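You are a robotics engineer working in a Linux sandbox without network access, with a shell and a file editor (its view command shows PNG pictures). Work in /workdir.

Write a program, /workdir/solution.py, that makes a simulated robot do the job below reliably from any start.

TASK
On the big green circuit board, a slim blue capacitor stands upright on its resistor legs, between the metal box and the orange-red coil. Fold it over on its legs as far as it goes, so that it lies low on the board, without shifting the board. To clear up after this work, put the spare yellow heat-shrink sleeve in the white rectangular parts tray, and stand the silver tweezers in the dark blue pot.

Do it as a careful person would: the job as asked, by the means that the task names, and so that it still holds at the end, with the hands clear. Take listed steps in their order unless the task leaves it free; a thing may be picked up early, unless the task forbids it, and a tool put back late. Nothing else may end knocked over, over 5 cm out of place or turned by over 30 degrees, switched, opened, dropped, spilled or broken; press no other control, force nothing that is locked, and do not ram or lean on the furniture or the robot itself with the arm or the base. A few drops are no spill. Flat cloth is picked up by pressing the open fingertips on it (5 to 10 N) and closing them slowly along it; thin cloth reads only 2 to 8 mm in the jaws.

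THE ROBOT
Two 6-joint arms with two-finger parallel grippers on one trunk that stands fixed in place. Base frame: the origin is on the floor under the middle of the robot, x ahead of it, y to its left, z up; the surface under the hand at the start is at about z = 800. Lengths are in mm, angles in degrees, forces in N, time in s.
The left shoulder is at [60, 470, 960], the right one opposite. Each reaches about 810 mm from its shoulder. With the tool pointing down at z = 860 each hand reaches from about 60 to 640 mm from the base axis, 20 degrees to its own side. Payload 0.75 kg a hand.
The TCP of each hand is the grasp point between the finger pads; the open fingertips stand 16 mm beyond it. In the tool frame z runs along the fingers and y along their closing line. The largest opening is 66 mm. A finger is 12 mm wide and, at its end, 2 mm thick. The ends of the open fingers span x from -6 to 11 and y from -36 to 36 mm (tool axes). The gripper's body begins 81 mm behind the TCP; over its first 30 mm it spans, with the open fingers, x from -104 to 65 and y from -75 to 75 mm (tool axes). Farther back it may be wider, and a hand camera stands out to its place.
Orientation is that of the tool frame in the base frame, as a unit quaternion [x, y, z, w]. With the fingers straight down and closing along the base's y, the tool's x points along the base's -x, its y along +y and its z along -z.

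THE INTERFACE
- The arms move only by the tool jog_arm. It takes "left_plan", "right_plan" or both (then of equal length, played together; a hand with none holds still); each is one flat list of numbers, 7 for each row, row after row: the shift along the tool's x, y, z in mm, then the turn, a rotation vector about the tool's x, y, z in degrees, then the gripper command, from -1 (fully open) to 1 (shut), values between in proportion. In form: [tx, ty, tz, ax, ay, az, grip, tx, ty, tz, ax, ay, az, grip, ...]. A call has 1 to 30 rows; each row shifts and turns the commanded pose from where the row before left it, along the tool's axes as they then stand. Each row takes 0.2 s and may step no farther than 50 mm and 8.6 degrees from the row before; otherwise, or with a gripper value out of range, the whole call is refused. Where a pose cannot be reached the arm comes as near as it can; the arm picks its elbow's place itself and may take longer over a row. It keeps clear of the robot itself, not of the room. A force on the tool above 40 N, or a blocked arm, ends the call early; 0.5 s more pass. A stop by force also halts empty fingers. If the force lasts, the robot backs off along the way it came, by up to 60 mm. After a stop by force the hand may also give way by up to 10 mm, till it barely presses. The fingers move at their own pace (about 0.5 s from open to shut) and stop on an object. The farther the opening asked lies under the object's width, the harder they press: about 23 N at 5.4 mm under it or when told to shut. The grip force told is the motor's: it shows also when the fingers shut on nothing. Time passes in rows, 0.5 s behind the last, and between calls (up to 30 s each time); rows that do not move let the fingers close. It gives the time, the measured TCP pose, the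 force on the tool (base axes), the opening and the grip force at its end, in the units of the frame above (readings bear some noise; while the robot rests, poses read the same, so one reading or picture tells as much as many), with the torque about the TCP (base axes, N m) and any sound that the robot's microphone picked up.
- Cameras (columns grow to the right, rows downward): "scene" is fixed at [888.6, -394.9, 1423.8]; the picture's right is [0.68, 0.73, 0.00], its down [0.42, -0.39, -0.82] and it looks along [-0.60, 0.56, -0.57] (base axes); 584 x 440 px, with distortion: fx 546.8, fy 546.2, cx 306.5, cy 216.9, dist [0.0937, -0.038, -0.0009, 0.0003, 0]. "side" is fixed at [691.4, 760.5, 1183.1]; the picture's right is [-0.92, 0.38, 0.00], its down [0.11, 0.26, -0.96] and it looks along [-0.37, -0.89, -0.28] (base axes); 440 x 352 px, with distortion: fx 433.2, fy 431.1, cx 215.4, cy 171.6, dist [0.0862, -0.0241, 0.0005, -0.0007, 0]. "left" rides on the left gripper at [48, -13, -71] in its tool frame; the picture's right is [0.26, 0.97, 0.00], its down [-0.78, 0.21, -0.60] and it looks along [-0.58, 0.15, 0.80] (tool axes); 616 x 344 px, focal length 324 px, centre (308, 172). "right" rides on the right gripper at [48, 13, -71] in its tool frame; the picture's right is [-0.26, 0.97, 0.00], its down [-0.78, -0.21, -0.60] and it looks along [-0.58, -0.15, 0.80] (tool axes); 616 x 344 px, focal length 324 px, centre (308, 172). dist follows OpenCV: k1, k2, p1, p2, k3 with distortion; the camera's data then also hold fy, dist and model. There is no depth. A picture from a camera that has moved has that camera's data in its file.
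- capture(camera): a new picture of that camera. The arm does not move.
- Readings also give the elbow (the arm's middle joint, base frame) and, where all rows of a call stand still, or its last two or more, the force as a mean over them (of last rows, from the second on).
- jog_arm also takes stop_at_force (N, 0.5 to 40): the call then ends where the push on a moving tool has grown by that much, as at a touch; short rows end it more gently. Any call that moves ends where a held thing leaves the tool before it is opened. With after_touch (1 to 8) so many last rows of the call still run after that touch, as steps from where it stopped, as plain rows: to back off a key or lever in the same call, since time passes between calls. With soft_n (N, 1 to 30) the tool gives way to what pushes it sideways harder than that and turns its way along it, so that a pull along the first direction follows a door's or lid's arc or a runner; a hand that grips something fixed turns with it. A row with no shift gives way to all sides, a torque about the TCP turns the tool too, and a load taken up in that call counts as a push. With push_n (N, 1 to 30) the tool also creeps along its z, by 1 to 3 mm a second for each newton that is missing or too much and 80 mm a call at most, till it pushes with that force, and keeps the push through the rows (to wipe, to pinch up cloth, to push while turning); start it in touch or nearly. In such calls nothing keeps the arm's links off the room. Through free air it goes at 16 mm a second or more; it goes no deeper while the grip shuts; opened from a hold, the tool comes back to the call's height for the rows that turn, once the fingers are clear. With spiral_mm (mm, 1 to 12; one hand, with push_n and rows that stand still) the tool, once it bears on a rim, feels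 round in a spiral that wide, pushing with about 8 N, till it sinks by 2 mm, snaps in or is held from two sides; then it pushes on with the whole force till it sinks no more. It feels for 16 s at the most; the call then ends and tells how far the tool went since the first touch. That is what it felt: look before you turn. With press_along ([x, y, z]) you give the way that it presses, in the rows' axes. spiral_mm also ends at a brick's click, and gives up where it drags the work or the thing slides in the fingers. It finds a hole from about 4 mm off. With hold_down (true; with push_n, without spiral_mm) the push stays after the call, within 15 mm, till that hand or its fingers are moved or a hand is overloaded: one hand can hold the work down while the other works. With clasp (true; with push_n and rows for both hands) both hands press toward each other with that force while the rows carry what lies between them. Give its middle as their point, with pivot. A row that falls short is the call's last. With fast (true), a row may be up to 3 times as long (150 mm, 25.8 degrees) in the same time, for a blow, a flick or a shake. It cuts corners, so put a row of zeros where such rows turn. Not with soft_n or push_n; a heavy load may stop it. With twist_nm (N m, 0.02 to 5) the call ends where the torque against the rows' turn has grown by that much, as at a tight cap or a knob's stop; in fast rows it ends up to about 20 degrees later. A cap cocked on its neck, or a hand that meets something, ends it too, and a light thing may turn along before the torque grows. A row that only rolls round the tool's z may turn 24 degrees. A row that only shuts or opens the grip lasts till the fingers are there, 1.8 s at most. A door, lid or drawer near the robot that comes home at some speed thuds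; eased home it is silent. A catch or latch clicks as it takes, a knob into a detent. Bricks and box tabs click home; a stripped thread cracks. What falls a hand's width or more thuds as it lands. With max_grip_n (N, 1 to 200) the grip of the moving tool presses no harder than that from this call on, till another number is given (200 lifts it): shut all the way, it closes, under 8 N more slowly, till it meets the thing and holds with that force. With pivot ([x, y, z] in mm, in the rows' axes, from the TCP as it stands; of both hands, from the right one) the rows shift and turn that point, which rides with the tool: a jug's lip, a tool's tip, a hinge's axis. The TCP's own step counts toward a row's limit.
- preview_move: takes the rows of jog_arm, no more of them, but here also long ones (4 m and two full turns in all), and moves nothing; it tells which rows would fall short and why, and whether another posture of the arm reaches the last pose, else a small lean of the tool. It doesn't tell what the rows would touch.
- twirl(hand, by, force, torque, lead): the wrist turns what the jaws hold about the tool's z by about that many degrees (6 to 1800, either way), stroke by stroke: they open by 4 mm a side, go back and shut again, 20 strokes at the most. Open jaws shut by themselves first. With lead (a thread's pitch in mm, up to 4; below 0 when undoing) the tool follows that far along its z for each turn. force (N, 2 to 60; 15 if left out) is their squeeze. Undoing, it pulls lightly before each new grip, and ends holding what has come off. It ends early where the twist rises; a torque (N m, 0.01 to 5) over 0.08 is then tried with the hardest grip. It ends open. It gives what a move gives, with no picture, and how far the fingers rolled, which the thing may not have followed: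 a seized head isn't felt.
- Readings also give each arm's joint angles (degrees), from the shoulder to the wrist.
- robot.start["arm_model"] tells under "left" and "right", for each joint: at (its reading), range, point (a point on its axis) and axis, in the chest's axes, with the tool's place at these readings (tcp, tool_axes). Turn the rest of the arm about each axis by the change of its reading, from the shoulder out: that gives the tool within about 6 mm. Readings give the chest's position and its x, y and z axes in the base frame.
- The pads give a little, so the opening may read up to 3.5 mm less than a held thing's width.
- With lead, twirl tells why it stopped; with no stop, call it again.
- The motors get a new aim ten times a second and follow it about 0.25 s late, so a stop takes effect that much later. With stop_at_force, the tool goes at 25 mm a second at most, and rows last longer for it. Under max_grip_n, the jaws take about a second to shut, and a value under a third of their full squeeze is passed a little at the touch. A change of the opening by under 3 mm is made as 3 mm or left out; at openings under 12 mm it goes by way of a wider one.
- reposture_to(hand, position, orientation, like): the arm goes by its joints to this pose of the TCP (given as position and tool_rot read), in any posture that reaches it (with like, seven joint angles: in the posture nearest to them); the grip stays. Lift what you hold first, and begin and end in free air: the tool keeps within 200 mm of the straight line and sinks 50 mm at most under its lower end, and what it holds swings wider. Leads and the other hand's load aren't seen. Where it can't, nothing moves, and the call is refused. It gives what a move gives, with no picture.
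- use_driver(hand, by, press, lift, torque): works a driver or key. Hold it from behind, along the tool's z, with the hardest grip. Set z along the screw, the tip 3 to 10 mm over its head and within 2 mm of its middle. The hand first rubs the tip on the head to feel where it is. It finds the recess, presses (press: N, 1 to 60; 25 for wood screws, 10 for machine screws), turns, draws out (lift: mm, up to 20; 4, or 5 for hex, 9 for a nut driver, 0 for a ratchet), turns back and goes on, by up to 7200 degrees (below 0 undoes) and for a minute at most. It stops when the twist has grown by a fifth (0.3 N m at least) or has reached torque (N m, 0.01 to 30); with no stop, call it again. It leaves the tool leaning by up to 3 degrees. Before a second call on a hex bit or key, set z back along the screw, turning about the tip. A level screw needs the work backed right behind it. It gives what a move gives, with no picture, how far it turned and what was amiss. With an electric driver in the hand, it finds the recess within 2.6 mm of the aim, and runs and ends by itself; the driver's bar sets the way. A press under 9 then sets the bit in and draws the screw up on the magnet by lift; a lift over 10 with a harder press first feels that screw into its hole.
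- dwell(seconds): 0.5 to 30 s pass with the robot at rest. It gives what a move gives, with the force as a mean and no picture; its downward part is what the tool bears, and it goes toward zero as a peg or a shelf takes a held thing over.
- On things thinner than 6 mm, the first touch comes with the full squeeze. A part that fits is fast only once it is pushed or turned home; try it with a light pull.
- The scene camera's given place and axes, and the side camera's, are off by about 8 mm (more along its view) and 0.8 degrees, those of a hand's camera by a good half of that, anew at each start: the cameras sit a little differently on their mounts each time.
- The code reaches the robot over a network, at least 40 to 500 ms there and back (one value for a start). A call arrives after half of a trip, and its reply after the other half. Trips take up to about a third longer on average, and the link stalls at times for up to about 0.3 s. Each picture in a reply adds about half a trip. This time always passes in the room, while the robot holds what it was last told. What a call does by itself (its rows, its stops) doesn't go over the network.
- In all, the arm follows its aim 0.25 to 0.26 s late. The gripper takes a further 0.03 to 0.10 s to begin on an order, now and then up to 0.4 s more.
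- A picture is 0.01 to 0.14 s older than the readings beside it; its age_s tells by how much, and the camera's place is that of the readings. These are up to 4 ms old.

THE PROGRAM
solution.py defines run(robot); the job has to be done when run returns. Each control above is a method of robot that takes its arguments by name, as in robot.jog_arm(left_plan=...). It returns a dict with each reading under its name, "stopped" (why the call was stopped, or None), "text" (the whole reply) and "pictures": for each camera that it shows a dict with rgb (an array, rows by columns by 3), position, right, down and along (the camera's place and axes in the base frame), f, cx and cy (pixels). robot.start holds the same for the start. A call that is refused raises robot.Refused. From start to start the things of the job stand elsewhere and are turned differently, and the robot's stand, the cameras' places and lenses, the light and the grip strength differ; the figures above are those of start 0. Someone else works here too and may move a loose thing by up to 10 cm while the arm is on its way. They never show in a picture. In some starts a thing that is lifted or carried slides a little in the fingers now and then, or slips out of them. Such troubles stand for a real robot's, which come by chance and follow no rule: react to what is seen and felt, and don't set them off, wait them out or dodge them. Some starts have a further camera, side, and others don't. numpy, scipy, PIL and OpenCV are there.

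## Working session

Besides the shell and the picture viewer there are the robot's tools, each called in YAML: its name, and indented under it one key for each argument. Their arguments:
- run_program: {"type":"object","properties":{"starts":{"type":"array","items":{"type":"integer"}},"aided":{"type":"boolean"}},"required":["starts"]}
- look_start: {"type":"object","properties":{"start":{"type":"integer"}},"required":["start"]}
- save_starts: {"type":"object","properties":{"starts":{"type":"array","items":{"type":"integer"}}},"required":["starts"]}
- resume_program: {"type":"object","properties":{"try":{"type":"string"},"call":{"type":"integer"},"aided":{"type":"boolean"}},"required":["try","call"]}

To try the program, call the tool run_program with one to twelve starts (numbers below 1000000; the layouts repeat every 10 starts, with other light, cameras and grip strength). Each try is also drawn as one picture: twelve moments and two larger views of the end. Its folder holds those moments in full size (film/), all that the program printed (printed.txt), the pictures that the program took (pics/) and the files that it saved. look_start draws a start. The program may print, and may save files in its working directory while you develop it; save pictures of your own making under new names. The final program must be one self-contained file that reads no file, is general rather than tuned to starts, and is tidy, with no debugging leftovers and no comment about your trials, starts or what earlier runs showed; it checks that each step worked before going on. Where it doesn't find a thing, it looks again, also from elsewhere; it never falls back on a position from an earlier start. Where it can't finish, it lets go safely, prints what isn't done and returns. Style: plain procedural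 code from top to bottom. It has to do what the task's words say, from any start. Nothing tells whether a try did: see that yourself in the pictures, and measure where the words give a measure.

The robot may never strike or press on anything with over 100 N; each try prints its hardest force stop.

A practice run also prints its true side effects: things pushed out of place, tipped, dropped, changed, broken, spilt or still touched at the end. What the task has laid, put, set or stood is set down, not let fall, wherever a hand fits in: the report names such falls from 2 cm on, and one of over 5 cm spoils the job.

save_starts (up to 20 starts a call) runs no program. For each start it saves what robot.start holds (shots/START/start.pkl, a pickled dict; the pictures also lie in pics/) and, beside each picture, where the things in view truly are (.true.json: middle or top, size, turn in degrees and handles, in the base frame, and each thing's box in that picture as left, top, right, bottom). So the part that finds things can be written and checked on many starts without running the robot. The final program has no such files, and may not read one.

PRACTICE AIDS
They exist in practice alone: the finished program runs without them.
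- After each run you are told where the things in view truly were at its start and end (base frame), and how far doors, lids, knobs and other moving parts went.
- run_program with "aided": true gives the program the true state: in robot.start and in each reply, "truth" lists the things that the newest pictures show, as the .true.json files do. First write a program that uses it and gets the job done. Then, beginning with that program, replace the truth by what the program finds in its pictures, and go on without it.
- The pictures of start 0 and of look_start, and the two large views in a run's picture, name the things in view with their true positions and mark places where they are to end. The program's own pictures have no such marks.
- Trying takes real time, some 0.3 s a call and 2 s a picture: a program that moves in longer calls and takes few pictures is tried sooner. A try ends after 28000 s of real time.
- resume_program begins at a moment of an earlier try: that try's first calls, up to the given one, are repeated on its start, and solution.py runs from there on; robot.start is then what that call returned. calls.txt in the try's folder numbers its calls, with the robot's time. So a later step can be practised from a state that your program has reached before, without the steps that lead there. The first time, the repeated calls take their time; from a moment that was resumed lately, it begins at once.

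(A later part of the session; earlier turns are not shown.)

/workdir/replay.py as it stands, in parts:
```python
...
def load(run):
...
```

```bash
cd /workdir && cat src/b_see.py
```

```text
# ---------------------------------------------------------------- colours and shapes

def ramp(values, low, high):
    return np.clip((values - low) / (high - low), 0.0, 1.0)


def balanced(view):
    """The picture scaled so that the light bench top is white, of brightness 1."""
    palest = view.rgb.min(axis=2)
    low, high = np.percentile(palest, [85, 95])
    return np.float32(view.rgb / np.maximum(view.rgb[(palest >= low) & (palest <= high)].mean(axis=0), 1))


def colour_map(view, name):
    """How much each pixel has the named colour, from 0 to 1; "wire" is what is thin and bright."""
    if name == "wire":
        light = np.log(np.float32(view.rgb[..., 0]) + 30)
        return ramp(ndimage.gaussian_filter(light, 0.7) - ndimage.median_filter(light, 9), 0.0, 0.4)
    rgb = 200 * balanced(view) if name in ("slate", "yellow") else np.float32(view.rgb)
    total = rgb.sum(axis=2)
    r, g, b = np.moveaxis(rgb, 2, 0) / (total + 20)
    if name == "green":
        return ramp(g - r, 0.12, 0.22) * ramp(g - b, 0.0, 0.06)
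    if name == "red":
        return ramp(r - g, 0.13, 0.28)
    if name == "navy":
        return ramp(b - g, 0.04, 0.16) * ramp(g - r, 0.16, 0.08)
    if name == "slate":
        return ramp(b - r, 0.04, 0.1) * ramp(b - r, 0.45, 0.35) * ramp(b - g, 0.0, 0.04) * ramp(total, 420, 340)
    return ramp(g - b - np.abs(r - g), 0.03, 0.16)


def sample(view, image, points):
    """The image's values where the points lie in the view, and which of them can be seen there."""
    pixels = np.float32(project(view, points)).reshape(len(points), -1, 2).clip(-10, 2000)
    shown = cv2.remap(np.uint8(~view.hidden), pixels, None, cv2.INTER_NEAREST).reshape(points.shape[:-1]) > 0
    values = cv2.remap(np.float32(image), pixels, None, cv2.INTER_LINEAR, borderMode=cv2.BORDER_REPLICATE)
    return values.reshape(shown.shape + image.shape[2:]), shown


def vote(views, name, points):
    """How well the views that show each point agree that it has the named colour."""
    values, shown = zip(*(sample(view, colour_map(view, name), points) for view in views))
    return np.sum(np.multiply(values, shown), axis=0) / (np.sum(shown, axis=0) + 0.5)


def grid(centre, reach, step):
    """Points all round the centre, as far as `reach` along each axis; a level sheet if two are given."""
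    lines = [np.arange(-far, far + 1e-6, step) for far in reach] + [0.0] * (3 - len(reach))
    return centre + np.stack(np.meshgrid(*lines, indexing="ij"), axis=-1).squeeze()


def search_sheet(near, height):
    """Points at this height to search on, and their spacing: finely round a place, else all over the bench."""
    if near is None:
        return grid([420, 0, BENCH_Z + height], [300, 620], 2.0), 2.0
    return grid(level(near) + (BENCH_Z + height) * UP, [170, 170], 1.0), 1.0


def blobs(mask):
    """The connected parts of a mask, the largest first."""
    labels, count = ndimage.label(mask, np.ones((3, 3)))
    sizes = np.bincount(labels.ravel())
    return [labels == label for label in sorted(range(1, count + 1), key=lambda label: -sizes[label])[:25]]


def box_round(points):
    """Middle, direction, length and width of the smallest level box round the points."""
    middle, sides, angle = cv2.minAreaRect(points[:, :2].astype(np.float32))
    along = turn((angle + 90 * (sides[1] > sides[0])) * UP)[:, 0]
    return SimpleNamespace(place=np.append(middle, points[:, 2].mean()), along=along,
                           length=max(sides), width=min(sides))


def in_box(points, box, margin=0.0):
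    return ((np.abs((points - box.place) @ box.along) < box.length / 2 + margin)
            & (np.abs((points - box.place) @ np.cross(UP, box.along)) < box.width / 2 + margin))


def best_match(wanted, unwanted, points, step, shape, angles):
    """Place, direction and score of the best fit of a shape to two images laid on the points.

    The shape gives two masks over its own axes: where the first image counts for it, and the second against.
    """
    spots = grid(np.zeros(3), [84, 84], step)

    def fit(angle):
        inside, outside = shape(*np.moveaxis(spots @ turn(angle * UP), 2, 0)[:2])
        scores = (cv2.filter2D(np.float32(wanted), -1, np.float32(inside / inside.sum()))
                  - cv2.filter2D(np.float32(unwanted), -1, np.float32(outside / outside.sum())))
        return SimpleNamespace(place=points.reshape(-1, 3)[scores.argmax()], along=turn(angle * UP)[:, 0],
                               score=scores.max(), angle=angle)

    best = max(map(fit, angles), key=lambda match: match.score)
    finer = best.angle + np.linspace(-0.5, 0.5, 7) * (angles[1] - angles[0])
    return max(map(fit, finer), key=lambda match: match.score)


# ---------------------------------------------------------------- finding the things

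BODY_HEIGHT = 22.0                      # of the middle of the capacitor's body over the board
LEAD_ASIDE = 2.5                        # of its free lead from the body's middle, toward the metal box
FULL_FOLD = 68.0
SLEEVE_LENGTH, SLEEVE_RADIUS = 32.0, 3.5
TRAY_LENGTH, TRAY_WIDTH, TRAY_HEIGHT, TRAY_FLOOR = 110.0, 84.0, 14.0, 3.0
POT_RADIUS, POT_HEIGHT, POT_FLOOR = 40.0, 80.0, 4.0
TWEEZERS_LENGTH = 121.0
POINTS_AHEAD, POINTS_ASIDE = 58.0, 5.5  # of their curved points from their middle, along them and to the right


def find_board(views):
    """The box round the largest green patch on the bench, or None."""
    points = grid([550, 0, BENCH_Z + BOARD_HEIGHT], [450, 700], 2.0)
    green = ndimage.binary_opening(vote(views, "green", points) > 0.3, iterations=2)
    patches = blobs(ndimage.binary_closing(green, iterations=8))
    if patches and patches[0].sum() * 2.0 ** 2 > 3000:
        return box_round(points[patches[0]])
    return None


def find_capacitor(views, board):
    """The middle of the navy body that stands above the board beside something red, or None."""
    reach = board.length / 2 + 20
    points = grid(board.place + BODY_HEIGHT * UP, [reach, reach, 6], 1.5)
    navy, red = (ndimage.gaussian_filter(vote(views, name, points), 1.0).mean(axis=2) for name in ("navy", "red"))
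    points = points.mean(axis=2)
    score = navy * ndimage.maximum_filter(red, 17) * in_box(points, board)
    return points.reshape(-1, 3)[score.argmax()] if score.max() > 0.03 else None


def centre_capacitor(views, rough):
    """The middle of the upright body, from close views."""
    points = grid(rough, [12, 12, 20], 0.5)
    score = ndimage.gaussian_filter(vote(views, "navy", points) ** 2, [3, 3, 9], mode="constant")
    return points.reshape(-1, 3)[score.argmax()]


def on_arc(foot, ahead, angle, radius):
    """The point so far up the capacitor when it is folded by this angle."""
    return foot + radius * (np.cos(np.radians(angle)) * UP + np.sin(np.radians(angle)) * ahead)


def line_up(view, earlier, place):
    """Correct a view's pose so that the board round the place lies as in the nearest earlier view.

    Returns how far the board seemed shifted, or None if the pictures do not match.
    """
    nearest = min(earlier, key=lambda other: np.linalg.norm(other.pose[:3, 3] - view.pose[:3, 3]))
    patch = sample(nearest, nearest.rgb, grid(place, [25, 25], 0.25))[0]
    fit = cv2.matchTemplate(sample(view, view.rgb, grid(place, [45, 45], 0.25))[0], patch, cv2.TM_CCOEFF_NORMED)
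    if fit.max() < 0.45:
        return None
    shift = grid(np.zeros(3), [20, 20], 0.25).reshape(-1, 3)[fit.argmax()]
    view.pose = shifted(view.pose, -shift)
    return shift


def fold_angle(views, foot, ahead):
    """By how much the capacitor is folded, or None: roughly by its body, then finely by its free lead."""
    angles, side = np.arange(-10, 85, 0.5), np.cross(UP, ahead)
    ups = np.array([on_arc(0.0, ahead, angle, 1.0) for angle in angles])[:, None, None]
    body = foot + (BODY_HEIGHT + np.arange(-4, 5)[:, None]) * ups + np.arange(-2, 2.1, 0.5)[:, None, None] * side
    navy = ndimage.gaussian_filter((vote(views, "navy", body) ** 2).mean(axis=(1, 2)), 8)
    radii = np.arange(32, 50)[:, None]
    lead = foot + radii * ups + (np.arange(-1, 5.1, 0.25)[:, None, None] + 0.07 * (radii - 41)) * side
    wire = vote(views, "wire", lead).mean(axis=2).max(axis=1) * (navy > 0.6 * navy.max())
    return angles[wire.argmax()] if navy.max() > 0.06 and wire.max() > 0.35 else None


def sleeve_shape(u, v):
    outside = np.maximum(np.abs(u) - SLEEVE_LENGTH / 2, np.abs(v) - SLEEVE_RADIUS)
    return ramp(outside, 2.0, 0.0), ramp(np.abs(outside - 6.0), 4.0, 3.0)


def find_sleeve(view, near=None):
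    points, step = search_sheet(near, SLEEVE_RADIUS)
    yellow, shown = sample(view, colour_map(view, "yellow"), points)
    green = sample(view, colour_map(view, "green"), points)[0]
    return best_match(yellow * shown, yellow + green, points, step, sleeve_shape, np.arange(0, 180, 6))


def tray_shape(u, v):
    corner = 9.0
    u, v = np.abs(u) - TRAY_LENGTH / 2 + corner, np.abs(v) - TRAY_WIDTH / 2 + corner
    off_rim = np.abs(np.hypot(u.clip(0), v.clip(0)) + np.maximum(u, v).clip(None, 0) - corner + 1.7)
    return ramp(off_rim, 2.0, 0.5), ramp(np.abs(off_rim - 4.5), 2.0, 1.0)


def find_tray(view, near=None):
    """The best match of a pale, narrow rim."""
    points, step = search_sheet(near, TRAY_HEIGHT)
    light, shown = sample(view, np.log(balanced(view).min(axis=2) + 0.05), points)
    ridge = np.tanh((light - ndimage.gaussian_filter(light, 4 / step)) / 0.05) / 2
    ridge *= shown & (ndimage.minimum_filter(light, int(12 / step) | 1) > np.log(0.3))
    tray = best_match(ridge, ridge, points, step, tray_shape, np.arange(0, 180, 4))
    tray.length, tray.width = TRAY_LENGTH, TRAY_WIDTH
    return tray


def pot_shape(u, v):
    """The ring outside is open toward the camera, where the pot's wall shows."""
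    radius = np.hypot(u, v)
    return radius < POT_RADIUS, (radius > POT_RADIUS) & (radius < POT_RADIUS + 10) & (u > -15)


def find_pot(view, near=None):
    """The best match of a slate-blue disc, centred on the inner edge of its rim, which is lighter than the hollow."""
    points, step = search_sheet(near, POT_HEIGHT)
    slate, shown = sample(view, colour_map(view, "slate"), points)
    slate = np.where(shown, slate, 0.4)
    x, y, _ = points.mean(axis=(0, 1)) - view.pose[:3, 3]
    pot = best_match(slate, slate, points, step, pot_shape, np.degrees(np.arctan2(y, x)) + np.arange(-60, 61, 30))
    middles, light = grid(pot.place, [12, 12], 0.5).reshape(-1, 1, 3), np.log(view.rgb.sum(axis=2) + 30.0)
    hollow, rim = (sample(view, light, middles + (POT_RADIUS - inset) * RING)[0] for inset in (5.5, 2.5))
    pot.place = middles[np.tanh((rim - hollow) / 0.15).mean(axis=1).argmax(), 0]
    return pot


def line_shape(u, v):
    line = ramp(np.maximum(np.abs(u) - 11, np.abs(v)), 1.5, 0.5)
    return line, line


def shows_tweezers_in(view, pot):
    """Whether a thin straight thing shows in the pot's mouth, against its plain inner wall."""
    points = grid(pot.place, [45, 45], 1.0)
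    floor = on_plane(view, project(view, points), BENCH_Z + POT_FLOOR)
    wall = ((np.linalg.norm(points - pot.place, axis=2) < POT_RADIUS - 8)
            & (np.linalg.norm(level(floor - pot.place), axis=2) > POT_RADIUS + 4))
    light = ndimage.gaussian_filter(sample(view, np.log(view.rgb[..., 2] + 20.0), points)[0], 0.7)
    marked = np.abs(light - ndimage.median_filter(light, 15)).clip(0, 0.3) * wall
    return best_match(marked, 0 * marked, points, 1.0, line_shape, np.arange(0, 180, 8)).score > 0.1


def tweezers_shape(u, v):
    """The points lie toward +u; the ground beyond the two ends weighs most."""
    half = TWEEZERS_LENGTH / 2
    half_width = np.interp(u, [-half, -30, 12, 35, half], [3.8, 3.9, 5.0, 3.5, 0.5])
    outside = np.maximum(np.abs(v) - half_width, np.abs(u) - half)
    ends = ramp(np.abs(np.abs(u) - half - 12), 7.0, 6.0) * ramp(np.abs(v), 5.0, 4.0)
    return ramp(outside, 2.0, 1.0), ramp(np.abs(outside - 6.5), 4.0, 3.0) + 10 * ends


def bluntness(view, place, along):
    """How abruptly the tweezers end on this side of their middle."""
    points = place + grid([TWEEZERS_LENGTH / 2, 0, 0], [10, 3], 0.5) @ np.array([along, np.cross(UP, along), UP])
    profile = np.median(np.log(sample(view, view.rgb, points)[0] + 20), axis=1)
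    return np.linalg.norm(profile[6:] - profile[:-6], axis=1).max()


def find_tweezers(view, near=None, shaded=False):
    """The best match of a slim grey thing on light, plain ground. Shaded by the hand, both may be much darker."""
    points, step = search_sheet(near, 2.0)
    rgb, shown = sample(view, balanced(view), points)
    ground = cv2.medianBlur(np.uint8(np.clip(160 * rgb, 0, 255)), int(36 / step) | 1) / 160
    contrast = np.mean(np.log((rgb + 0.1) / (ground + 0.1)) ** 2, axis=2)
    marked = np.tanh(ndimage.gaussian_filter(contrast, 1.0 / step) / 0.12 ** 2)
    shown &= ground.max(axis=2) > (0.35 if shaded else 0.55)
    tray = find_tray(view, near)
    if tray.score > 0.3:
        shown &= ~in_box(on_plane(view, project(view, points), BENCH_Z + TRAY_HEIGHT / 2), tray, 6)
    least, most = rgb.min(axis=2), rgb.max(axis=2)
    grey = ramp((least + 0.1) / (most + 0.1), 0.47, 0.66) * (1.0 if shaded else ramp(least, 0.2, 0.4))
    images = np.where(shown, marked * grey, 0.2), np.where(shown, marked, 0.2)
    match = best_match(*images, points, step, tweezers_shape, np.arange(0, 360, 4))
    if bluntness(view, match.place, match.along) > bluntness(view, match.place, -match.along):
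        return best_match(*images, points, step, tweezers_shape, match.angle + np.array([178, 182]))
    return match


def room_shape(u, v):
    """The sleeve with a finger on each side of it."""
    footprint = ramp(np.hypot(u / 25, v / 16), 1.0, 0.6)
    return footprint, footprint


def find_room(view, tray):
    """The place and direction on the tray's floor where the least is in the sleeve's way."""
    points = grid(level(tray.place) + (BENCH_Z + TRAY_FLOOR + 2) * UP, [70, 70], 1.0)
    light, shown = sample(view, np.log(balanced(view).mean(axis=2) + 0.05), points)
    parts = ramp(np.abs(ndimage.gaussian_filter(light, 0.7) - ndimage.gaussian_filter(light, 2.5)), 0.02, 0.05)
    taken = np.where(shown & in_box(points, tray, -5), parts * in_box(points, tray, -13), 1.0)
    return best_match(0 * taken, taken, points, 1.0, room_shape, np.arange(0, 180, 15))
```

```bash
cd /workdir && cat src/d_tidy.py
```

```text
# ---------------------------------------------------------------- picking up and laying down

GRASP_OPENING, RELEASE_OPENING = 23.0, 14.0
# Grasps as: cost, how far along the thing from its middle, which way round, and the hand's lean toward its camera's
# view. Near the middle a thing stays in the fingers when it slides; a lean lets them reach into the pot's mouth.
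SLEEVE_GRASPS = [(1.5 * abs(lean), 0, way, lean) for way in (1, -1) for lean in range(-36, 37, 12)]
ANY_TWEEZERS_GRASPS = [(cost + 2 * abs(offset + 8), offset, way, lean)
                       for cost, _, way, lean in SLEEVE_GRASPS for offset in (-8, 8, -25, 25, -42)]
STANDING_GRASPS = [(0, -11, 1, -30), (5, -15, 1, -24), (30, -24, 1, -15)]


def grasp_pose(arm, grasps, thing, obstacles):
    """The cost and pose of the best of these grasps across the thing's width, with the fingertips on the bench."""
    poses = []
    for (cost, offset, way, lean), skew in product(grasps, (0, -10, 10)):
        place, ahead = level(thing.place + offset * thing.along) + BENCH_Z * UP, turn(skew * UP) @ thing.along * -way
        pose = make_pose(place, hand_axes(ahead, ahead, lean))
        poses.append((cost + 2 * abs(skew) + 3 * max(0.0, stretch(arm, pose) - EASY_STRETCH - 5), pose))
    return best_pose(arm, poses, GRASP_OPENING, obstacles)


def moved_with(pose, thing, goal):
    """The hand's pose after it has shifted and turned a lying thing to the goal, at the same height."""
    swing = turn(np.degrees(np.arctan2(np.cross(thing.along, goal.along)[2], thing.along @ goal.along)) * UP)
    place = level(goal.place) + swing @ (pose[:3, 3] - level(thing.place))
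    return make_pose(place, swing @ pose[:3, :3])


def touch_down(arm, pose):
    """Lower the hand in small steps till it stays behind them, on what is under the pose."""
    behind = []
    for depth in range(-3, 12, 2):
        stopped = not move(arm, [shifted(pose, -depth * UP)], pace=5, rests=2, push=0 * UP)
        behind.append(hand_pose(arm)[2, 3] + depth)
        if stopped or behind[-1] - min(behind) > 2.2:
            break


def is_holding(arm, kind):
    """Whether the thing is between the shut fingers. If not, it will be looked for under them."""
    if kind.thinnest < arm.opening < 14.0:
        return True
    arm.seen[kind.name] = level(hand_pose(arm)[:3, 3]) + BENCH_Z * UP
    return False


def let_go(arm):
    """Open the fingers just enough, lift them, and open them fully."""
    set_opening(arm, max(arm.opening + 8.0, RELEASE_OPENING))
    lift_off(arm)


def last_look(arm, kind, thing):
    """The thing as seen from right over it, or else from higher up. None if it no longer lies where it did."""
    for rise in (0, 40):
        if rise and not move(arm, [raised(arm, shifted(hand_pose(arm), rise * UP), 0)], rests=4):
            break
        seen = kind.find_under_hand(look(arm), thing.place)
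        seen.along *= np.sign(seen.along @ thing.along)
        same = np.linalg.norm(seen.place - thing.place) < 20 and seen.along @ thing.along > 0.96
        if same and seen.score > 0.8 * kind.least:
            return seen
    return None


def pick_up(arm, kind, thing, pose, pot, tray):
    """Take a thing off the bench by this grasp, corrected by a last look. The grasp as it was made, or None."""
    obstacles = pot_and_tray_points(pot, tray)
    over = make_pose(thing.place + kind.look_from * unit(level(pose[:3, 0])), pose[:3, :3])
    way_in = np.linspace(raised(arm, over, 45), raised(arm, pose, 45), 4)
    height = 45 if min(clearance(each, FULL_OPENING, obstacles) for each in way_in) > 15 else 100
    for stage in (CLEAR_HEIGHT, height):
        if not travel(arm, raised(arm, over, stage), rests=4) or follow(arm, pot, tray):
            return None
    seen = last_look(arm, kind, thing)
    if seen is None:
        return None
    pose = moved_with(pose, thing, seen)
    thing.place, thing.along = seen.place, seen.along
    set_opening(arm, GRASP_OPENING)
    if not travel(arm, shifted(pose, 12 * UP), height):
        return None
    settle(arm, shifted(pose, 12 * UP), 3.5)
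    touch_down(arm, pose)
    if not set_opening(arm, kind.closed):
        set_opening(arm, kind.closed)
    grasp = hand_pose(arm)
    if is_holding(arm, kind):
        move(arm, [raised(arm, grasp, 30)], pace=10, rests=2)
    if is_holding(arm, kind):
        return grasp
    let_go(arm)
    return None


def lay_down(arm, kind, pose, *watched, height=CLEAR_HEIGHT):
    """Carry what is held at this height to the pose, and set it down there unless a watched thing has moved."""
    over = shifted(pose, 20 * UP)
    if travel(arm, over, height) and is_holding(arm, kind) and not follow(arm, *watched):
        settle(arm, over, 2.5)
        touch_down(arm, pose)
        arm.seen[kind.name] = pose[:3, 3]
        let_go(arm)


def put_back(arm, kind, grasp):
    """If the thing is still held, lay it down where it was picked up."""
    if arm.grip > 0 and is_holding(arm, kind):
        lay_down(arm, kind, grasp)


# ---------------------------------------------------------------- the sleeve

def lay_in_tray(arm, grasp, sleeve, pot, tray):
    """Carry the sleeve to a free place in the tray, low unless the pot is in the way, and set it down there."""
    room = find_room(tray.view, tray)
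    out = np.cross(unit(level(room.place - arm.shoulder)), UP)
    place = level(room.place) + (BENCH_Z + TRAY_FLOOR + 2) * UP
    poses = []
    for way, lean in product((1, -1), (0, 12, 24, 36)):
        turned = moved_with(grasp, sleeve, SimpleNamespace(place=place, along=way * room.along))
        poses.append((1.5 * lean, make_pose(place, turn(lean * out) @ turned[:3, :3])))
    pose = best_pose(arm, poses, RELEASE_OPENING, pot_points(pot))[1]
    if pose is None:
        raise Unfinished("the %s hand cannot reach into the tray" % arm.side)
    past_pot = np.linalg.norm(level(np.linspace(grasp[:3, 3], place, 12) - pot.place), axis=1).min() < 130
    lay_down(arm, SLEEVE, pose, tray, height=CLEAR_HEIGHT if past_pot else 30)


def put_sleeve_in_tray(arm):
    """True if the sleeve is seen to lie in the tray; otherwise make one try at putting it there."""
    tray, sleeve = watch(arm, TRAY), search(arm, SLEEVE)
    if in_box(sleeve.place, tray, -8):
        return True
    pot = watch(arm, POT)
    pose = grasp_pose(arm, SLEEVE_GRASPS, sleeve, pot_and_tray_points(pot, tray))[1]
    if pose is None:
        raise Unfinished("the %s hand cannot get at the sleeve" % arm.side)
    grasp = pick_up(arm, SLEEVE, sleeve, pose, pot, tray)
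    if grasp is not None:
        try:
            lay_in_tray(arm, grasp, sleeve, pot, tray)
        finally:
            put_back(arm, SLEEVE, grasp)
    return False


# ---------------------------------------------------------------- the tweezers

EASY, HARD = 45.0, 75.0                 # costs of taking the tweezers and standing them in the pot


def as_held(tweezers, grasp):
    """The tweezers' foot and the way they point, in the axes of the hand that grasps them."""
    foot = tweezers.place + POINTS_AHEAD * tweezers.along - grasp[:3, 3]
    return foot @ grasp[:3, :3] * [1, 0, 1], tweezers.along @ grasp[:3, :3]


def holding_upright(foot, pointing, place, ahead, slant):
    """The hand's pose that puts the foot of held tweezers at the place, their top slanting ahead.

    The hand rolls so that the curved points come straight under the shaft, or it would slide along the pot's rim.
    """
    axes = hand_axes(ahead, ahead, 90 - slant - np.degrees(np.arctan2(pointing[2], pointing[0])))
    return make_pose(place - axes @ foot, axes @ turn(-np.degrees(POINTS_ASIDE / foot[0]) * UP))


def over_pot(held, pot, ahead):
    return holding_upright(*held, pot.place + 28 * UP, ahead, 8)


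def standing_pose(arm, tweezers, grasp, pot):
    """The cost and pose in which held tweezers all but stand on the pot's floor, about to lean on its far rim."""
    held, poses = as_held(tweezers, grasp), []
    for slant, bearing in product((8, 12, 20), range(-80, 81, 20)):
        ahead = turn(bearing * UP) @ unit(level(pot.place - arm.shoulder))
        aside = POT_RADIUS - 11 - (POT_HEIGHT - POT_FLOOR) * np.tan(np.radians(slant))
        pose = holding_upright(*held, level(pot.place) + aside * ahead + (BENCH_Z + POT_FLOOR) * UP, ahead, slant)
        cramped = max(0.0, 215 - stretch(arm, over_pot(held, pot, ahead)))
        if cramped < 40:
            poses.append((4 * (slant - 8) + abs(bearing) / 2 + cramped / 2, pose))
    return best_pose(arm, poses, RELEASE_OPENING, pot_points(pot))


def standing_grasp(arm, tweezers, pot, obstacles):
    """The cost and pose of the grasp with which this arm best takes the tweezers and stands them in the pot."""
    grasps = [grasp_pose(arm, [grasp], tweezers, obstacles) for grasp in STANDING_GRASPS]
    rated = [(cost + standing_pose(arm, tweezers, pose, pot)[0], pose) for cost, pose in grasps if cost < HARD]
    return min(rated, key=lambda pair: pair[0], default=(np.inf, None))


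def handier_place(arm, tweezers, grasp, pot, obstacles):
    """The nearest place on bare bench to carry the tweezers to, from which a hand can easily stand them in the pot."""
    park(arm)
    view = fixed_view(arm.robot, "scene")
    bare = ndimage.median_filter(balanced(view).min(axis=2), 5) > 0.55
    for shift in sorted(grid(np.zeros(3), [120, 120], 40).reshape(-1, 3), key=np.linalg.norm):
        for angle in (0, 40, -40, 80, -80, 120, -120, 160, -160):
            goal = SimpleNamespace(place=tweezers.place + shift, along=turn(angle * UP) @ tweezers.along,
                                   length=TWEEZERS_LENGTH, width=10.0)
            under = goal.place + grid(np.zeros(3), [75, 20], 2.5) @ np.array([goal.along, np.cross(UP, goal.along), UP])
            if (np.multiply(*sample(view, bare, under)).mean() > 0.95 and not in_box(obstacles, goal, 25).any()
                    and best_pose(arm, [(0, moved_with(grasp, tweezers, goal))], GRASP_OPENING, obstacles)[0] < 25
                    and any(standing_grasp(each, goal, pot, obstacles)[0] < EASY for each in (arm, arm.other))):
                return goal
    return None


def lay_tweezers_handier(arm, tweezers, pot, tray):
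    """Take the tweezers in any way, and lay them down where they can be taken so as to stand them in the pot."""
    obstacles = pot_and_tray_points(pot, tray)
    pose = grasp_pose(arm, ANY_TWEEZERS_GRASPS, tweezers, obstacles)[1]
    goal = None if pose is None else handier_place(arm, tweezers, pose, pot, obstacles)
    if goal is None:
        raise Unfinished("the %s hand cannot get the tweezers to the pot" % arm.side)
    grasp = pick_up(arm, TWEEZERS, tweezers, pose, pot, tray)
    if grasp is not None:
        try:
            lay_down(arm, TWEEZERS, moved_with(grasp, tweezers, goal), pot, tray)
        finally:
            put_back(arm, TWEEZERS, grasp)


def stand_in_pot(arm, grasp, tweezers, pot):
    """Turn the held tweezers points down over the pot, lower them to its floor and let go."""
    held = as_held(tweezers, grasp)
    for _ in range(3):
        pose = standing_pose(arm, tweezers, grasp, pot)[1]
        if pose is None:
            raise Unfinished("the %s hand cannot reach into the pot" % arm.side)
        ahead = unit(level(pose[:3, 2]))
        over = over_pot(held, pot, ahead)
        before = raised(arm, make_pose(over[:3, 3], hand_axes(ahead, ahead, 30)), 0)
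        way_in = [holding_upright(*held, pot.place - 20 * UP, ahead, 9), shifted(pose, 12 * UP - 5 * ahead)]
        arrived = (move(arm, [raised(arm, hand_pose(arm), 150), before], pace=30, rests=0)
                   and any(move(arm, [over], pace=30, rests=3) for _ in range(3)))
        if not is_holding(arm, TWEEZERS):
            return
        if not arrived or follow(arm, pot):
            continue
        settle(arm, over, 4.0)
        if is_holding(arm, TWEEZERS) and move(arm, way_in, pace=12, rests=3) and is_holding(arm, TWEEZERS):
            move(arm, [pose], pace=4, rests=2)
            set_opening(arm, RELEASE_OPENING)
            move(arm, [shifted(pose, 10 * UP - 20 * pose[:3, 2]), shifted(over, -25 * over[:3, 2])], pace=12, rests=0)
            set_opening(arm, FULL_OPENING)
        else:
            move(arm, [over], pace=12, rests=0)
        move(arm, [before], pace=30, rests=0)
        if not is_holding(arm, TWEEZERS):
            return


def tweezers_stand_in_pot(arm):
    """Look into the pot, from up to three sides."""
    pot = search(arm, POT)
    return shows_tweezers_in(pot.view, pot) or any(
        shows_tweezers_in(view, find_pot(view, pot.place))
        for bearing in (50, -50) for view in look_around(arm, pot.place, [(290, bearing)]))


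def stand_tweezers_in_pot(arm):
    """Make one try at standing the tweezers in the pot. True if they are then seen to stand there."""
    tray, pot, tweezers = watch(arm, TRAY), watch(arm, POT), search(arm, TWEEZERS)
    obstacles = pot_and_tray_points(pot, tray)
    (cost, pose), (others_cost, _) = (standing_grasp(each, tweezers, pot, obstacles) for each in (arm, arm.other))
    if min(cost, others_cost) > HARD:
        lay_tweezers_handier(arm, tweezers, pot, tray)
        return False
    if cost > others_cost + 10:
        raise Unfinished("the %s hand is badly placed for the tweezers and the pot" % arm.side)
    grasp = pick_up(arm, TWEEZERS, tweezers, pose, pot, tray)
    if grasp is None:
        return False
    try:
        stand_in_pot(arm, grasp, tweezers, pot)
    finally:
        put_back(arm, TWEEZERS, grasp)
    lift_off(arm)
    return tweezers_stand_in_pot(arm)
```

```bash
cd /workdir && cat > lg.py <<'E'
import pickle,sys,numpy as np
np.set_printoptions(precision=1,suppress=True,linewidth=220)
LOG,NOTES=pickle.load(open(sys.argv[1]+'/log.pkl','rb'))
for k in range(int(sys.argv[2]),int(sys.argv[3])):
    n,kw,r=LOG[k]
    if n!='jog_arm': print(k,n,kw); continue
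    side=[s for s in ('left','right') if s+'_plan' in kw][0]
    P=np.array(kw[side+'_plan']).reshape(-1,7)
    from scipy.spatial.transform import Rotation as R
    out=[]
    for s in ('left','right'):
        ax=R.from_quat(r[s+'_tool_rot']).as_matrix()
        tip=np.array(r[s+'_position'])+ax@[2.5,0,16.5]
        out.append('%s %s F%s'%(s[0],tip,np.array(r[s+'_contact_force'])))
    print(k,side[0],len(P),'t%.1f'%r['time'],*out,np.array(r['right_joint angles'])[[1,3,5]],(r['stopped'] or '')[:50])
E
python lg.py runs/055_start3052 30 66; python - <<'E'
import pickle
LOG,N=pickle.load(open('/workdir/runs/055_start3052/log.pkl','rb'))
for k in (50,51,58): print(k,LOG[k][2]['text'][:900]); print()
E
```

```text
30 r 18 t77.1 l [ 310.8  471.9 1049.1] F[ 4.6 -1.2  1. ] r [ 330.8 -477.  1044. ] F[14.7  1.5  4.4] [-19.4 110.   84.9] 
31 capture {'camera': 'scene'}
32 capture {'camera': 'side'}
33 r 15 t82.1 l [ 310.6  472.  1049.3] F[ 4.8  0.8 -0.5] r [ 304.3 -278.6 1026.4] F[-8.9 -9.5 -7. ] [-11.4 105.9  81.6] 
34 capture {'camera': 'right'}
35 r 23 t89.7 l [ 310.4  472.  1049.6] F[ 3.7 -0.1  0.2] r [581.2 -28.9 860.6] F[6.4 4.3 6.6] [51.1 50.5 44.6] 
36 r 3 t91.4 l [ 310.2  472.1 1049.3] F[ 3.9 -0.4 -0.1] r [579.5 -29.6 854.4] F[-3.4 -3.8  4. ] [51.4 51.  44.4] 
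37 r 6 t93.4 l [ 310.1  472.1 1049.3] F[ 3.1 -0.4 -1.1] r [578.3 -31.  837.1] F[-9.4 -8.8  3.4] [52.8 51.  44.1] 
38 capture {'camera': 'right'}
39 r 5 t95.5 l [ 310.2  472.2 1049.4] F[ 3.3 -1.   0.1] r [575.3 -35.1 827.7] F[4.9 3.7 4.9] [53.4 51.3 44.8] 
40 r 7 t97.7 l [ 310.2  472.2 1049.5] F[ 3.5  0.2 -0.2] r [568.4 -38.6 813.3] F[3.  2.2 9.7] [53.6 53.2 44.2] 
41 l 26 t103.7 l [584.7 165.8 863.2] F[ 2.4 -0.2  4.6] r [568.3 -38.4 813.4] F[-18.3 -16.2   5.9] [53.5 53.3 44.1] 
42 capture {'camera': 'left'}
43 l 15 t107.9 l [602.3 131.  897.1] F[-21.6  14.3  -1.3] r [568.3 -38.4 813.3] F[-14.3 -12.1   6. ] [53.6 53.1 44.3] 
44 l 3 t109.7 l [603.5 130.2 898. ] F[-6.3  4.6  1. ] r [568.3 -38.3 813.3] F[-12.5 -10.5   6.2] [53.6 53.1 44.3] 
45 l 30 t116.5 l [632.7 120.1 863.8] F[-7.3  4.3  2.8] r [568.6 -38.2 813.2] F[7.3 4.7 9.8] [53.7 53.  44.3] 
46 l 3 t117.9 l [639.1 119.7 856.8] F[ 5.5 -4.7  5.4] r [568.6 -38.1 813.3] F[6.4 4.3 9.3] [53.7 53.  44.3] 
47 l 5 t119.7 l [643.6 118.7 845.9] F[-27.2  18.    1.1] r [568.6 -38.1 813.3] F[ 5.9  4.2 10. ] [53.7 53.  44.3] 
48 l 6 t121.6 l [651.6 113.2 849.3] F[-24.8  15.8   0.7] r [568.6 -38.1 813.3] F[6.1 2.7 9.5] [53.7 53.1 44.2] 
49 r 7 t124.0 l [651.7 112.9 849.4] F[ 3.3 -2.  -0.6] r [564.8 -39.4 813.4] F[7.6 8.1 1.2] [53.2 53.7 44.9] stopped in row 7 (right hand): the force on the to
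50 l 19 t128.6 l [603.6 126.7 908. ] F[-18.4  12.3  -4.4] r [564.9 -39.6 813.3] F[6.2 6.  2.1] [53.2 53.7 44.8] 
51 l 3 t129.9 l [603.8 126.4 908.5] F[-16.7  11.3  -4.2] r [564.9 -39.6 813.3] F[5.  5.5 1.8] [53.2 53.8 44.7] 
52 l 30 t136.7 l [630.5 114.1 881.4] F[-27.3  17.7  -2.5] r [565.  -39.6 813.3] F[1.7 2.8 1.4] [53.1 53.8 44.7] 
53 l 4 t138.2 l [641.6 112.5 872. ] F[ 2.4 -1.5  6.3] r [565.1 -39.6 813.3] F[3.  3.3 0.8] [53.1 53.8 44.7] 
54 l 8 t140.6 l [645.7 114.4 848.6] F[-26.8  18.3  -1.8] r [565.1 -39.7 813.3] F[2.3 2.1 0.4] [53.1 53.8 44.6] 
55 l 6 t142.6 l [653.3 113.7 856.1] F[ 32.4 -20.3  -1.1] r [565.1 -39.7 813.3] F[0.3 1.8 0.6] [53.1 53.9 44.6] 
56 l 5 t144.3 l [654.8 112.1 859.1] F[-26.6  19.   -1.1] r [565.1 -39.7 813.3] F[ 2.1  1.  -0.3] [53.1 53.9 44.6] 
57 l 6 t146.3 l [650.3 110.9 850.9] F[-14.3   9.    0.3] r [565.2 -39.7 813.3] F[0.9 1.3 1.5] [53.1 53.9 44.6] 
58 r 9 t148.9 l [650.3 110.9 850.5] F[-12.    8.2   0.9] r [558.6 -43.3 809. ] F[ 8.4  8.3 17.1] [53.  54.4 46.1] 
59 l 19 t153.5 l [698.6 114.6 829.5] F[-6.1  4.2 18.5] r [558.6 -43.4 808.8] F[ 7.2  6.8 15.9] [53.  54.4 46. ] 
60 capture {'camera': 'left'}
61 l 30 t160.8 l [678.5 126.6 878. ] F[ 7.2 -4.4  4.6] r [558.3 -43.5 809. ] F[ 5.4  4.2 17.2] [52.9 54.5 46. ] 
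62 l 1 t161.8 l [677.6 126.7 876.1] F[ 7.8 -4.   4.1] r [558.3 -43.5 809. ] F[ 4.4  4.9 16.1] [52.9 54.5 46. ] 
63 l 3 t163.9 l [677.6 126.7 876. ] F[-5.8  4.6 -1.2] r [558.3 -43.5 809. ] F[ 4.4  3.7 16.3] [52.9 54.5 46. ] 
64 r 11 t166.9 l [677.7 126.6 876.2] F[-5.2  3.  -0.6] r [562.8 -43.3 889.3] F[-4.  -2.7 -9.5] [48.2 48.2 56. ] 
65 r 3 t168.7 l [677.7 126.6 876.3] F[-3.4  3.6 -0.5] r [563.7 -44.  894.5] F[-2.8 -2.9 -8.2] [47.8 48.1 56.2] 
50 time: 128.6
left_position: [596.5, 127.6, 923.1]
left_tool_rot: [0.805, 0.553, 0.102, 0.191]
left_contact_force: [-18.4, 12.3, -4.4]
left_moment: [-0.05, -0.26, 0.02]
left_opening: 0.0
left_grasp_force: 25.9
left_joint angles: [33.3, 44.9, 0.0, 50.1, -2.9, 60.2, -76.8]
left_elbow: [272.1, 330.2, 1130.3]
right_position: [560.4, -43.0, 829.0]
right_tool_rot: [-0.353, 0.903, 0.073, 0.234]
right_contact_force: [6.2, 6.0, 2.1]
right_moment: [-0.32, 0.3, 0.02]
right_opening: 0.0
right_grasp_force: 0.0
right_joint angles: [40.7, 53.2, 0.0, 53.7, -1.3, 44.8, -1.4]
right_elbow: [268.8, -290.1, 1092.1]
left joints allow a turn about the tool's z of: [90.0, -250.0]
chest position: [0.0, -0.0, 960.0]
chest axes: [[1.0, 0.0, 0.0], [0.0, 1.0, 0.0], [0.0, 0.0, 1.0]]
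stops so far: 1, the hardest at 40 N

51 time: 129.9
left_position: [596.7, 127.3, 923.6]
left_tool_rot: [0.805, 0.553, 0.102, 0.191]
left_contact_force: [-16.7, 11.3, -4.2]
left_mean force: [-18.03, 11.71, -4.22]
left_moment: [-0.07, -0.27, 0.0]
left_opening: 0.0
left_grasp_force: 26.0
left_joint angles: [33.3, 44.9, 0.0, 50.0, -2.9, 60.3, -76.8]
left_elbow: [272.1, 330.2, 1130.3]
right_position: [560.4, -43.0, 829.0]
right_tool_rot: [-0.353, 0.903, 0.073, 0.234]
right_contact_force: [5.0, 5.5, 1.8]
right_mean force: [4.95, 5.0, 1.23]
right_moment: [-0.32, 0.24, 0.03]
right_opening: 0.0
right_grasp_force: 0.0
right_joint angles: [40.7, 53.2, 0.0, 53.8, -1.2, 44.7, -1.4]
right_elbow: [268.8, -290.1, 1092.1]
left joints allow a turn about the tool's z of: [90.0, -250.0]
chest position: [0.0, -0.0, 960.0]
chest axes: [[1.0, 0.0, 0.0], [0.0, 1.0, 0.0], [0.0, 0.0, 1.0]]
stops so far: 1, the hardest at 40 N

58 time: 148.9
left_position: [642.0, 111.6, 865.0]
left_tool_rot: [0.802, 0.543, 0.137, 0.208]
left_contact_force: [-12.0, 8.2, 0.9]
left_mean force: [-12.35, 7.99, 0.89]
left_moment: [-0.07, -0.3, -0.02]
left_opening: 0.0
left_grasp_force: 26.0
left_joint angles: [33.1, 59.9, 0.0, 33.8, -6.1, 58.1, -76.8]
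left_elbow: [301.9, 312.2, 1059.0]
right_position: [554.5, -46.4, 824.9]
right_tool_rot: [-0.355, 0.906, 0.07, 0.22]
right_contact_force: [8.4, 8.3, 17.1]
right_mean force: [8.98, 8.3, 15.82]
right_moment: [0.07, 0.17, -0.05]
right_opening: 0.0
right_grasp_force: 0.0
right_joint angles: [40.8, 53.0, 0.0, 54.4, -1.0, 46.1, -1.6]
right_elbow: [268.0, -290.0, 1092.8]
right joints allow a turn about the tool's z of: [170.0, -170.0]
chest position: [-0.2, 0.1, 960.0]
chest axes: [[1.0, 0.0, 0.0003], [0.0, 1.0, -0.0001], [-0.0003, 0.0001, 1.0]]
stops so far: 1, the hardest at 40 N
```

View /workdir/runs/055_start3052/film.png

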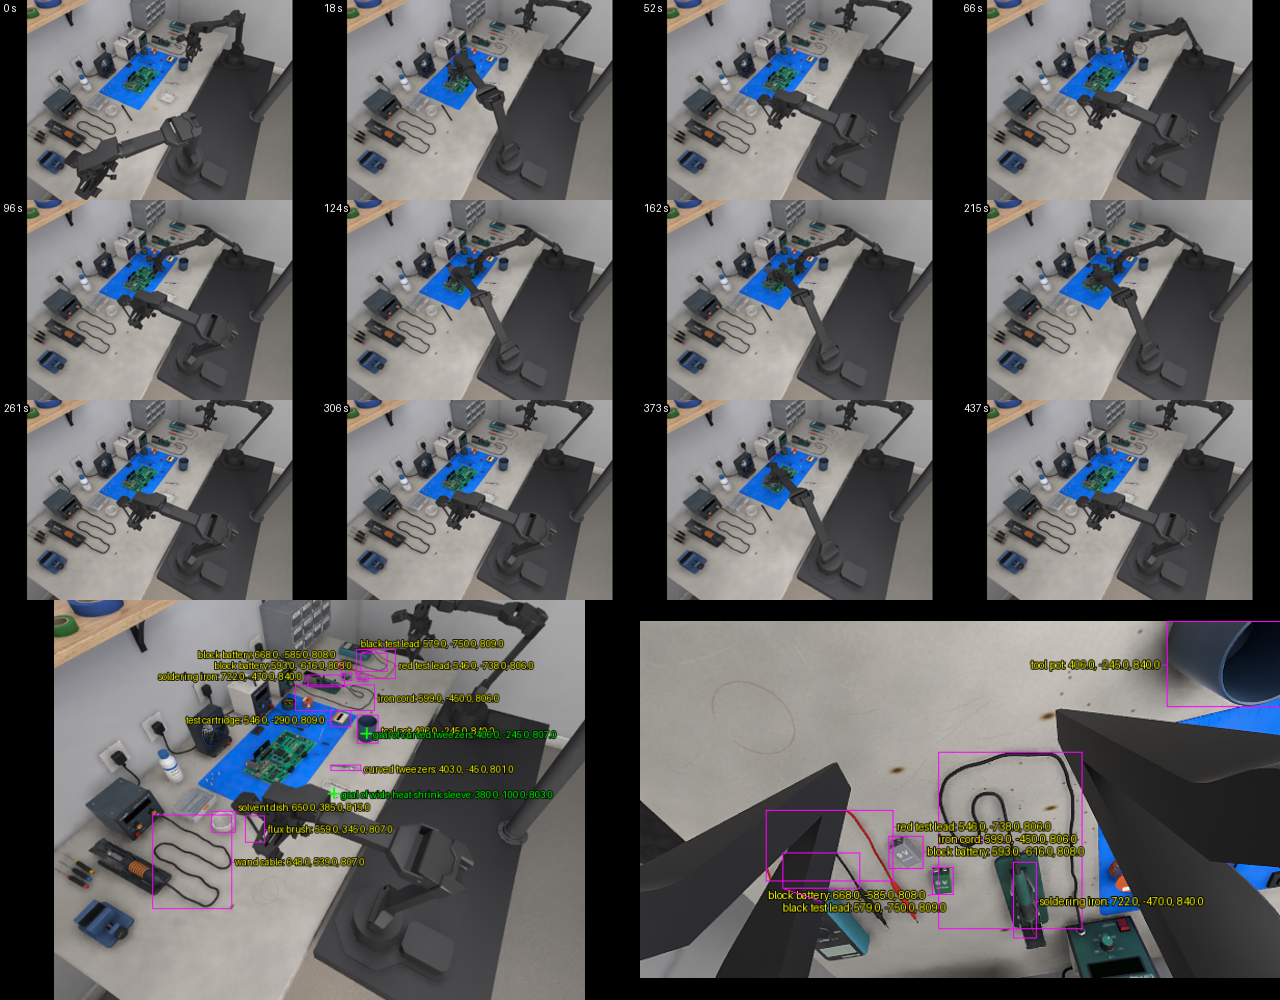

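```bash
cd /workdir && cat > presses.py <<'E'
import pickle,sys,glob,numpy as np
from scipy.spatial.transform import Rotation as R
np.set_printoptions(precision=1,suppress=True,linewidth=220)
def tip(r,s): return np.array(r[s+'_position'])+R.from_quat(r[s+'_tool_rot']).as_matrix()@[2.5,0,16.5]
for d in sorted(sum([glob.glob('runs/%s_*'%p) for p in sys.argv[1:]],[])):
    try: LOG,NOTES=pickle.load(open(d+'/log.pkl','rb'))
    except Exception: continue
    J=[(k,kw,r) for k,(n,kw,r) in enumerate(LOG) if n=='jog_arm']
    for (k0,kw0,r0),(k,kw,r),(k2,kw2,r2) in zip(J,J[1:],J[2:]):
        s=[s for s in ('left','right') if s+'_plan' in kw][0];o='left' if s=='right' else 'right'
        if o+'_plan' in kw0 and o+'_plan' in kw2 and r[s+'_opening']<1 and r0[o+'_opening']<1 and tip(r,s)[2]<830 and tip(r0,s)[2]<830 and tip(r,o)[2]>835:
            print(d[5:],k,s[0],tip(r0,s),'d',tip(r,s)-tip(r0,s),'d2',tip(r2,s)-tip(r,s),'F',np.array(r[s+'_contact_force']),np.array(r[s+'_joint angles'])[[3,5]],'STOP' if r['stopped'] else '')
E
ls -d runs/04[0-9]_* runs/05*_* | sed 's/_start.*//' | sort | uniq -c | tr '\n' ' '; python presses.py 04? 05?
```

```text
      1 runs/040       1 runs/041       1 runs/042       5 runs/043       3 runs/044       1 runs/045       1 runs/046      10 runs/047       1 runs/048       1 runs/049       2 runs/050      10 runs/051      10 runs/052       1 runs/053       1 runs/054       6 runs/055 043_start11 47 r [580.5  -4.3 807.7] d [-2.5 -2.2 -0.1] d2 [-0.3 -0.4 -0.1] F [11.5 12.  16.1] [50.3 36.9] 
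043_start13 47 r [570.9  15.5 815.6] d [-2.6 -2.  -0.8] d2 [-0.5 -0.6 -0.2] F [22.8 20.  15.7] [51.5 33.5] 
043_start14 47 r [577.4  52.2 808.3] d [-3.3 -3.6 -0. ] d2 [-0.  -0.1 -0.1] F [-6.3 -6.9 18.1] [44.7 28.9] 
043_start16 47 r [580.6  -3.1 812.2] d [-2.8 -2.4 -0.3] d2 [-0.2 -0.1  0.5] F [12.6 12.  17.1] [52.  34.9] 
043_start18 47 r [576.8   4.6 806.5] d [-2.3 -2.5 -0.1] d2 [-0.3 -0.5 -0.2] F [22.3 21.4 16.2] [52.6 32.7] 
044_start12 48 r [572.8 -34.6 813.5] d [-0.9 -0.7 -0.5] d2 [-0.2 -0.3 -0.4] F [ 9.2  8.1 15.2] [50.5 45.6] 
044_start17 48 r [574.9 -44.9 808.1] d [-1.4 -1.3 -0.3] d2 [-0.3 -0.2 -0.1] F [10.7 10.1 16.4] [51.  46.5] 
044_start19 47 r [580.3   1.1 810.6] d [-3.4 -3.2 -0.1] d2 [-0.3 -0.4 -0.2] F [10.3  8.7 15.3] [50.  36.6] 
048_start32 48 r [573.  -37.2 813.2] d [-0.8 -0.5 -0.7] d2 [-0.3 -0.5 -0.1] F [14.5 14.6 16.9] [49.  47.7] 
050_start16 47 r [583.1  -2.1 812.4] d [-1.5 -4.   0.1] d2 [-0.7  1.5  0.2] F [-10.3  -9.    1.2] [51.3 34.9] STOP
050_start16 53 r [581.   -4.1 812.6] d [-3.3 -1.1 -1. ] d2 [-0.1 -0.1 -0.2] F [-0.4 -1.  15.5] [50.6 36.6] 
050_start32 48 r [571.6 -37.4 812.9] d [-3.3 -1.3  0.2] d2 [ 0.1 -0.  -0.1] F [7.3 7.2 1.9] [48.8 49. ] STOP
050_start32 55 r [568.6 -38.8 813.1] d [-1.5 -1.4 -1. ] d2 [-0.5 -0.5 -0.2] F [ 3.3  1.6 15. ] [49.1 49.3] 
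053_start3052 50 r [571.1 -36.1 813.8] d [-1.4 -0.5 -0.7] d2 [-0.8 -0.5  0.1] F [24.7 21.7 17.7] [53.1 43.6] 
055_start3052 49 r [568.6 -38.1 813.3] d [-3.8 -1.3  0.1] d2 [ 0.1 -0.2 -0.1] F [7.6 8.1 1.2] [53.7 44.9] STOP
055_start3052 58 r [565.2 -39.7 813.3] d [-6.6 -3.5 -4.3] d2 [ 0.  -0.1 -0.2] F [ 8.4  8.3 17.1] [54.4 46.1] 
055_start32 48 r [576.9 -39.1 813.5] d [-2.7 -2.3 -0.8] d2 [-0.5 -0.6 -0.2] F [13.1 12.7 16.2] [50.7 46. ] 
055_start40 47 r [574.7   1.3 812.7] d [-1.8 -1.7 -0.5] d2 [-0.2 -0.2 -0.2] F [17.  13.9 17.7] [43.  45.1] 
055_start44 48 r [579.   51.9 808.3] d [-3.  -2.  -0.1] d2 [-0.2 -0.4 -0.2] F [-4.5 -3.4 16.6] [43.1 29.7] 
055_start47 48 r [573.5 -45.8 807.9] d [-1.5 -1.2  0.1] d2 [-0.4 -0.5 -0.2] F [23.1 20.3 17.9] [52.1 45.9] 
055_start8057 48 r [575.5 -46.8 807.9] d [-2.1 -2.  -0.4] d2 [-0.4 -0.3 -0.1] F [18.1 16.  17.1] [50.6 47.6] 
```

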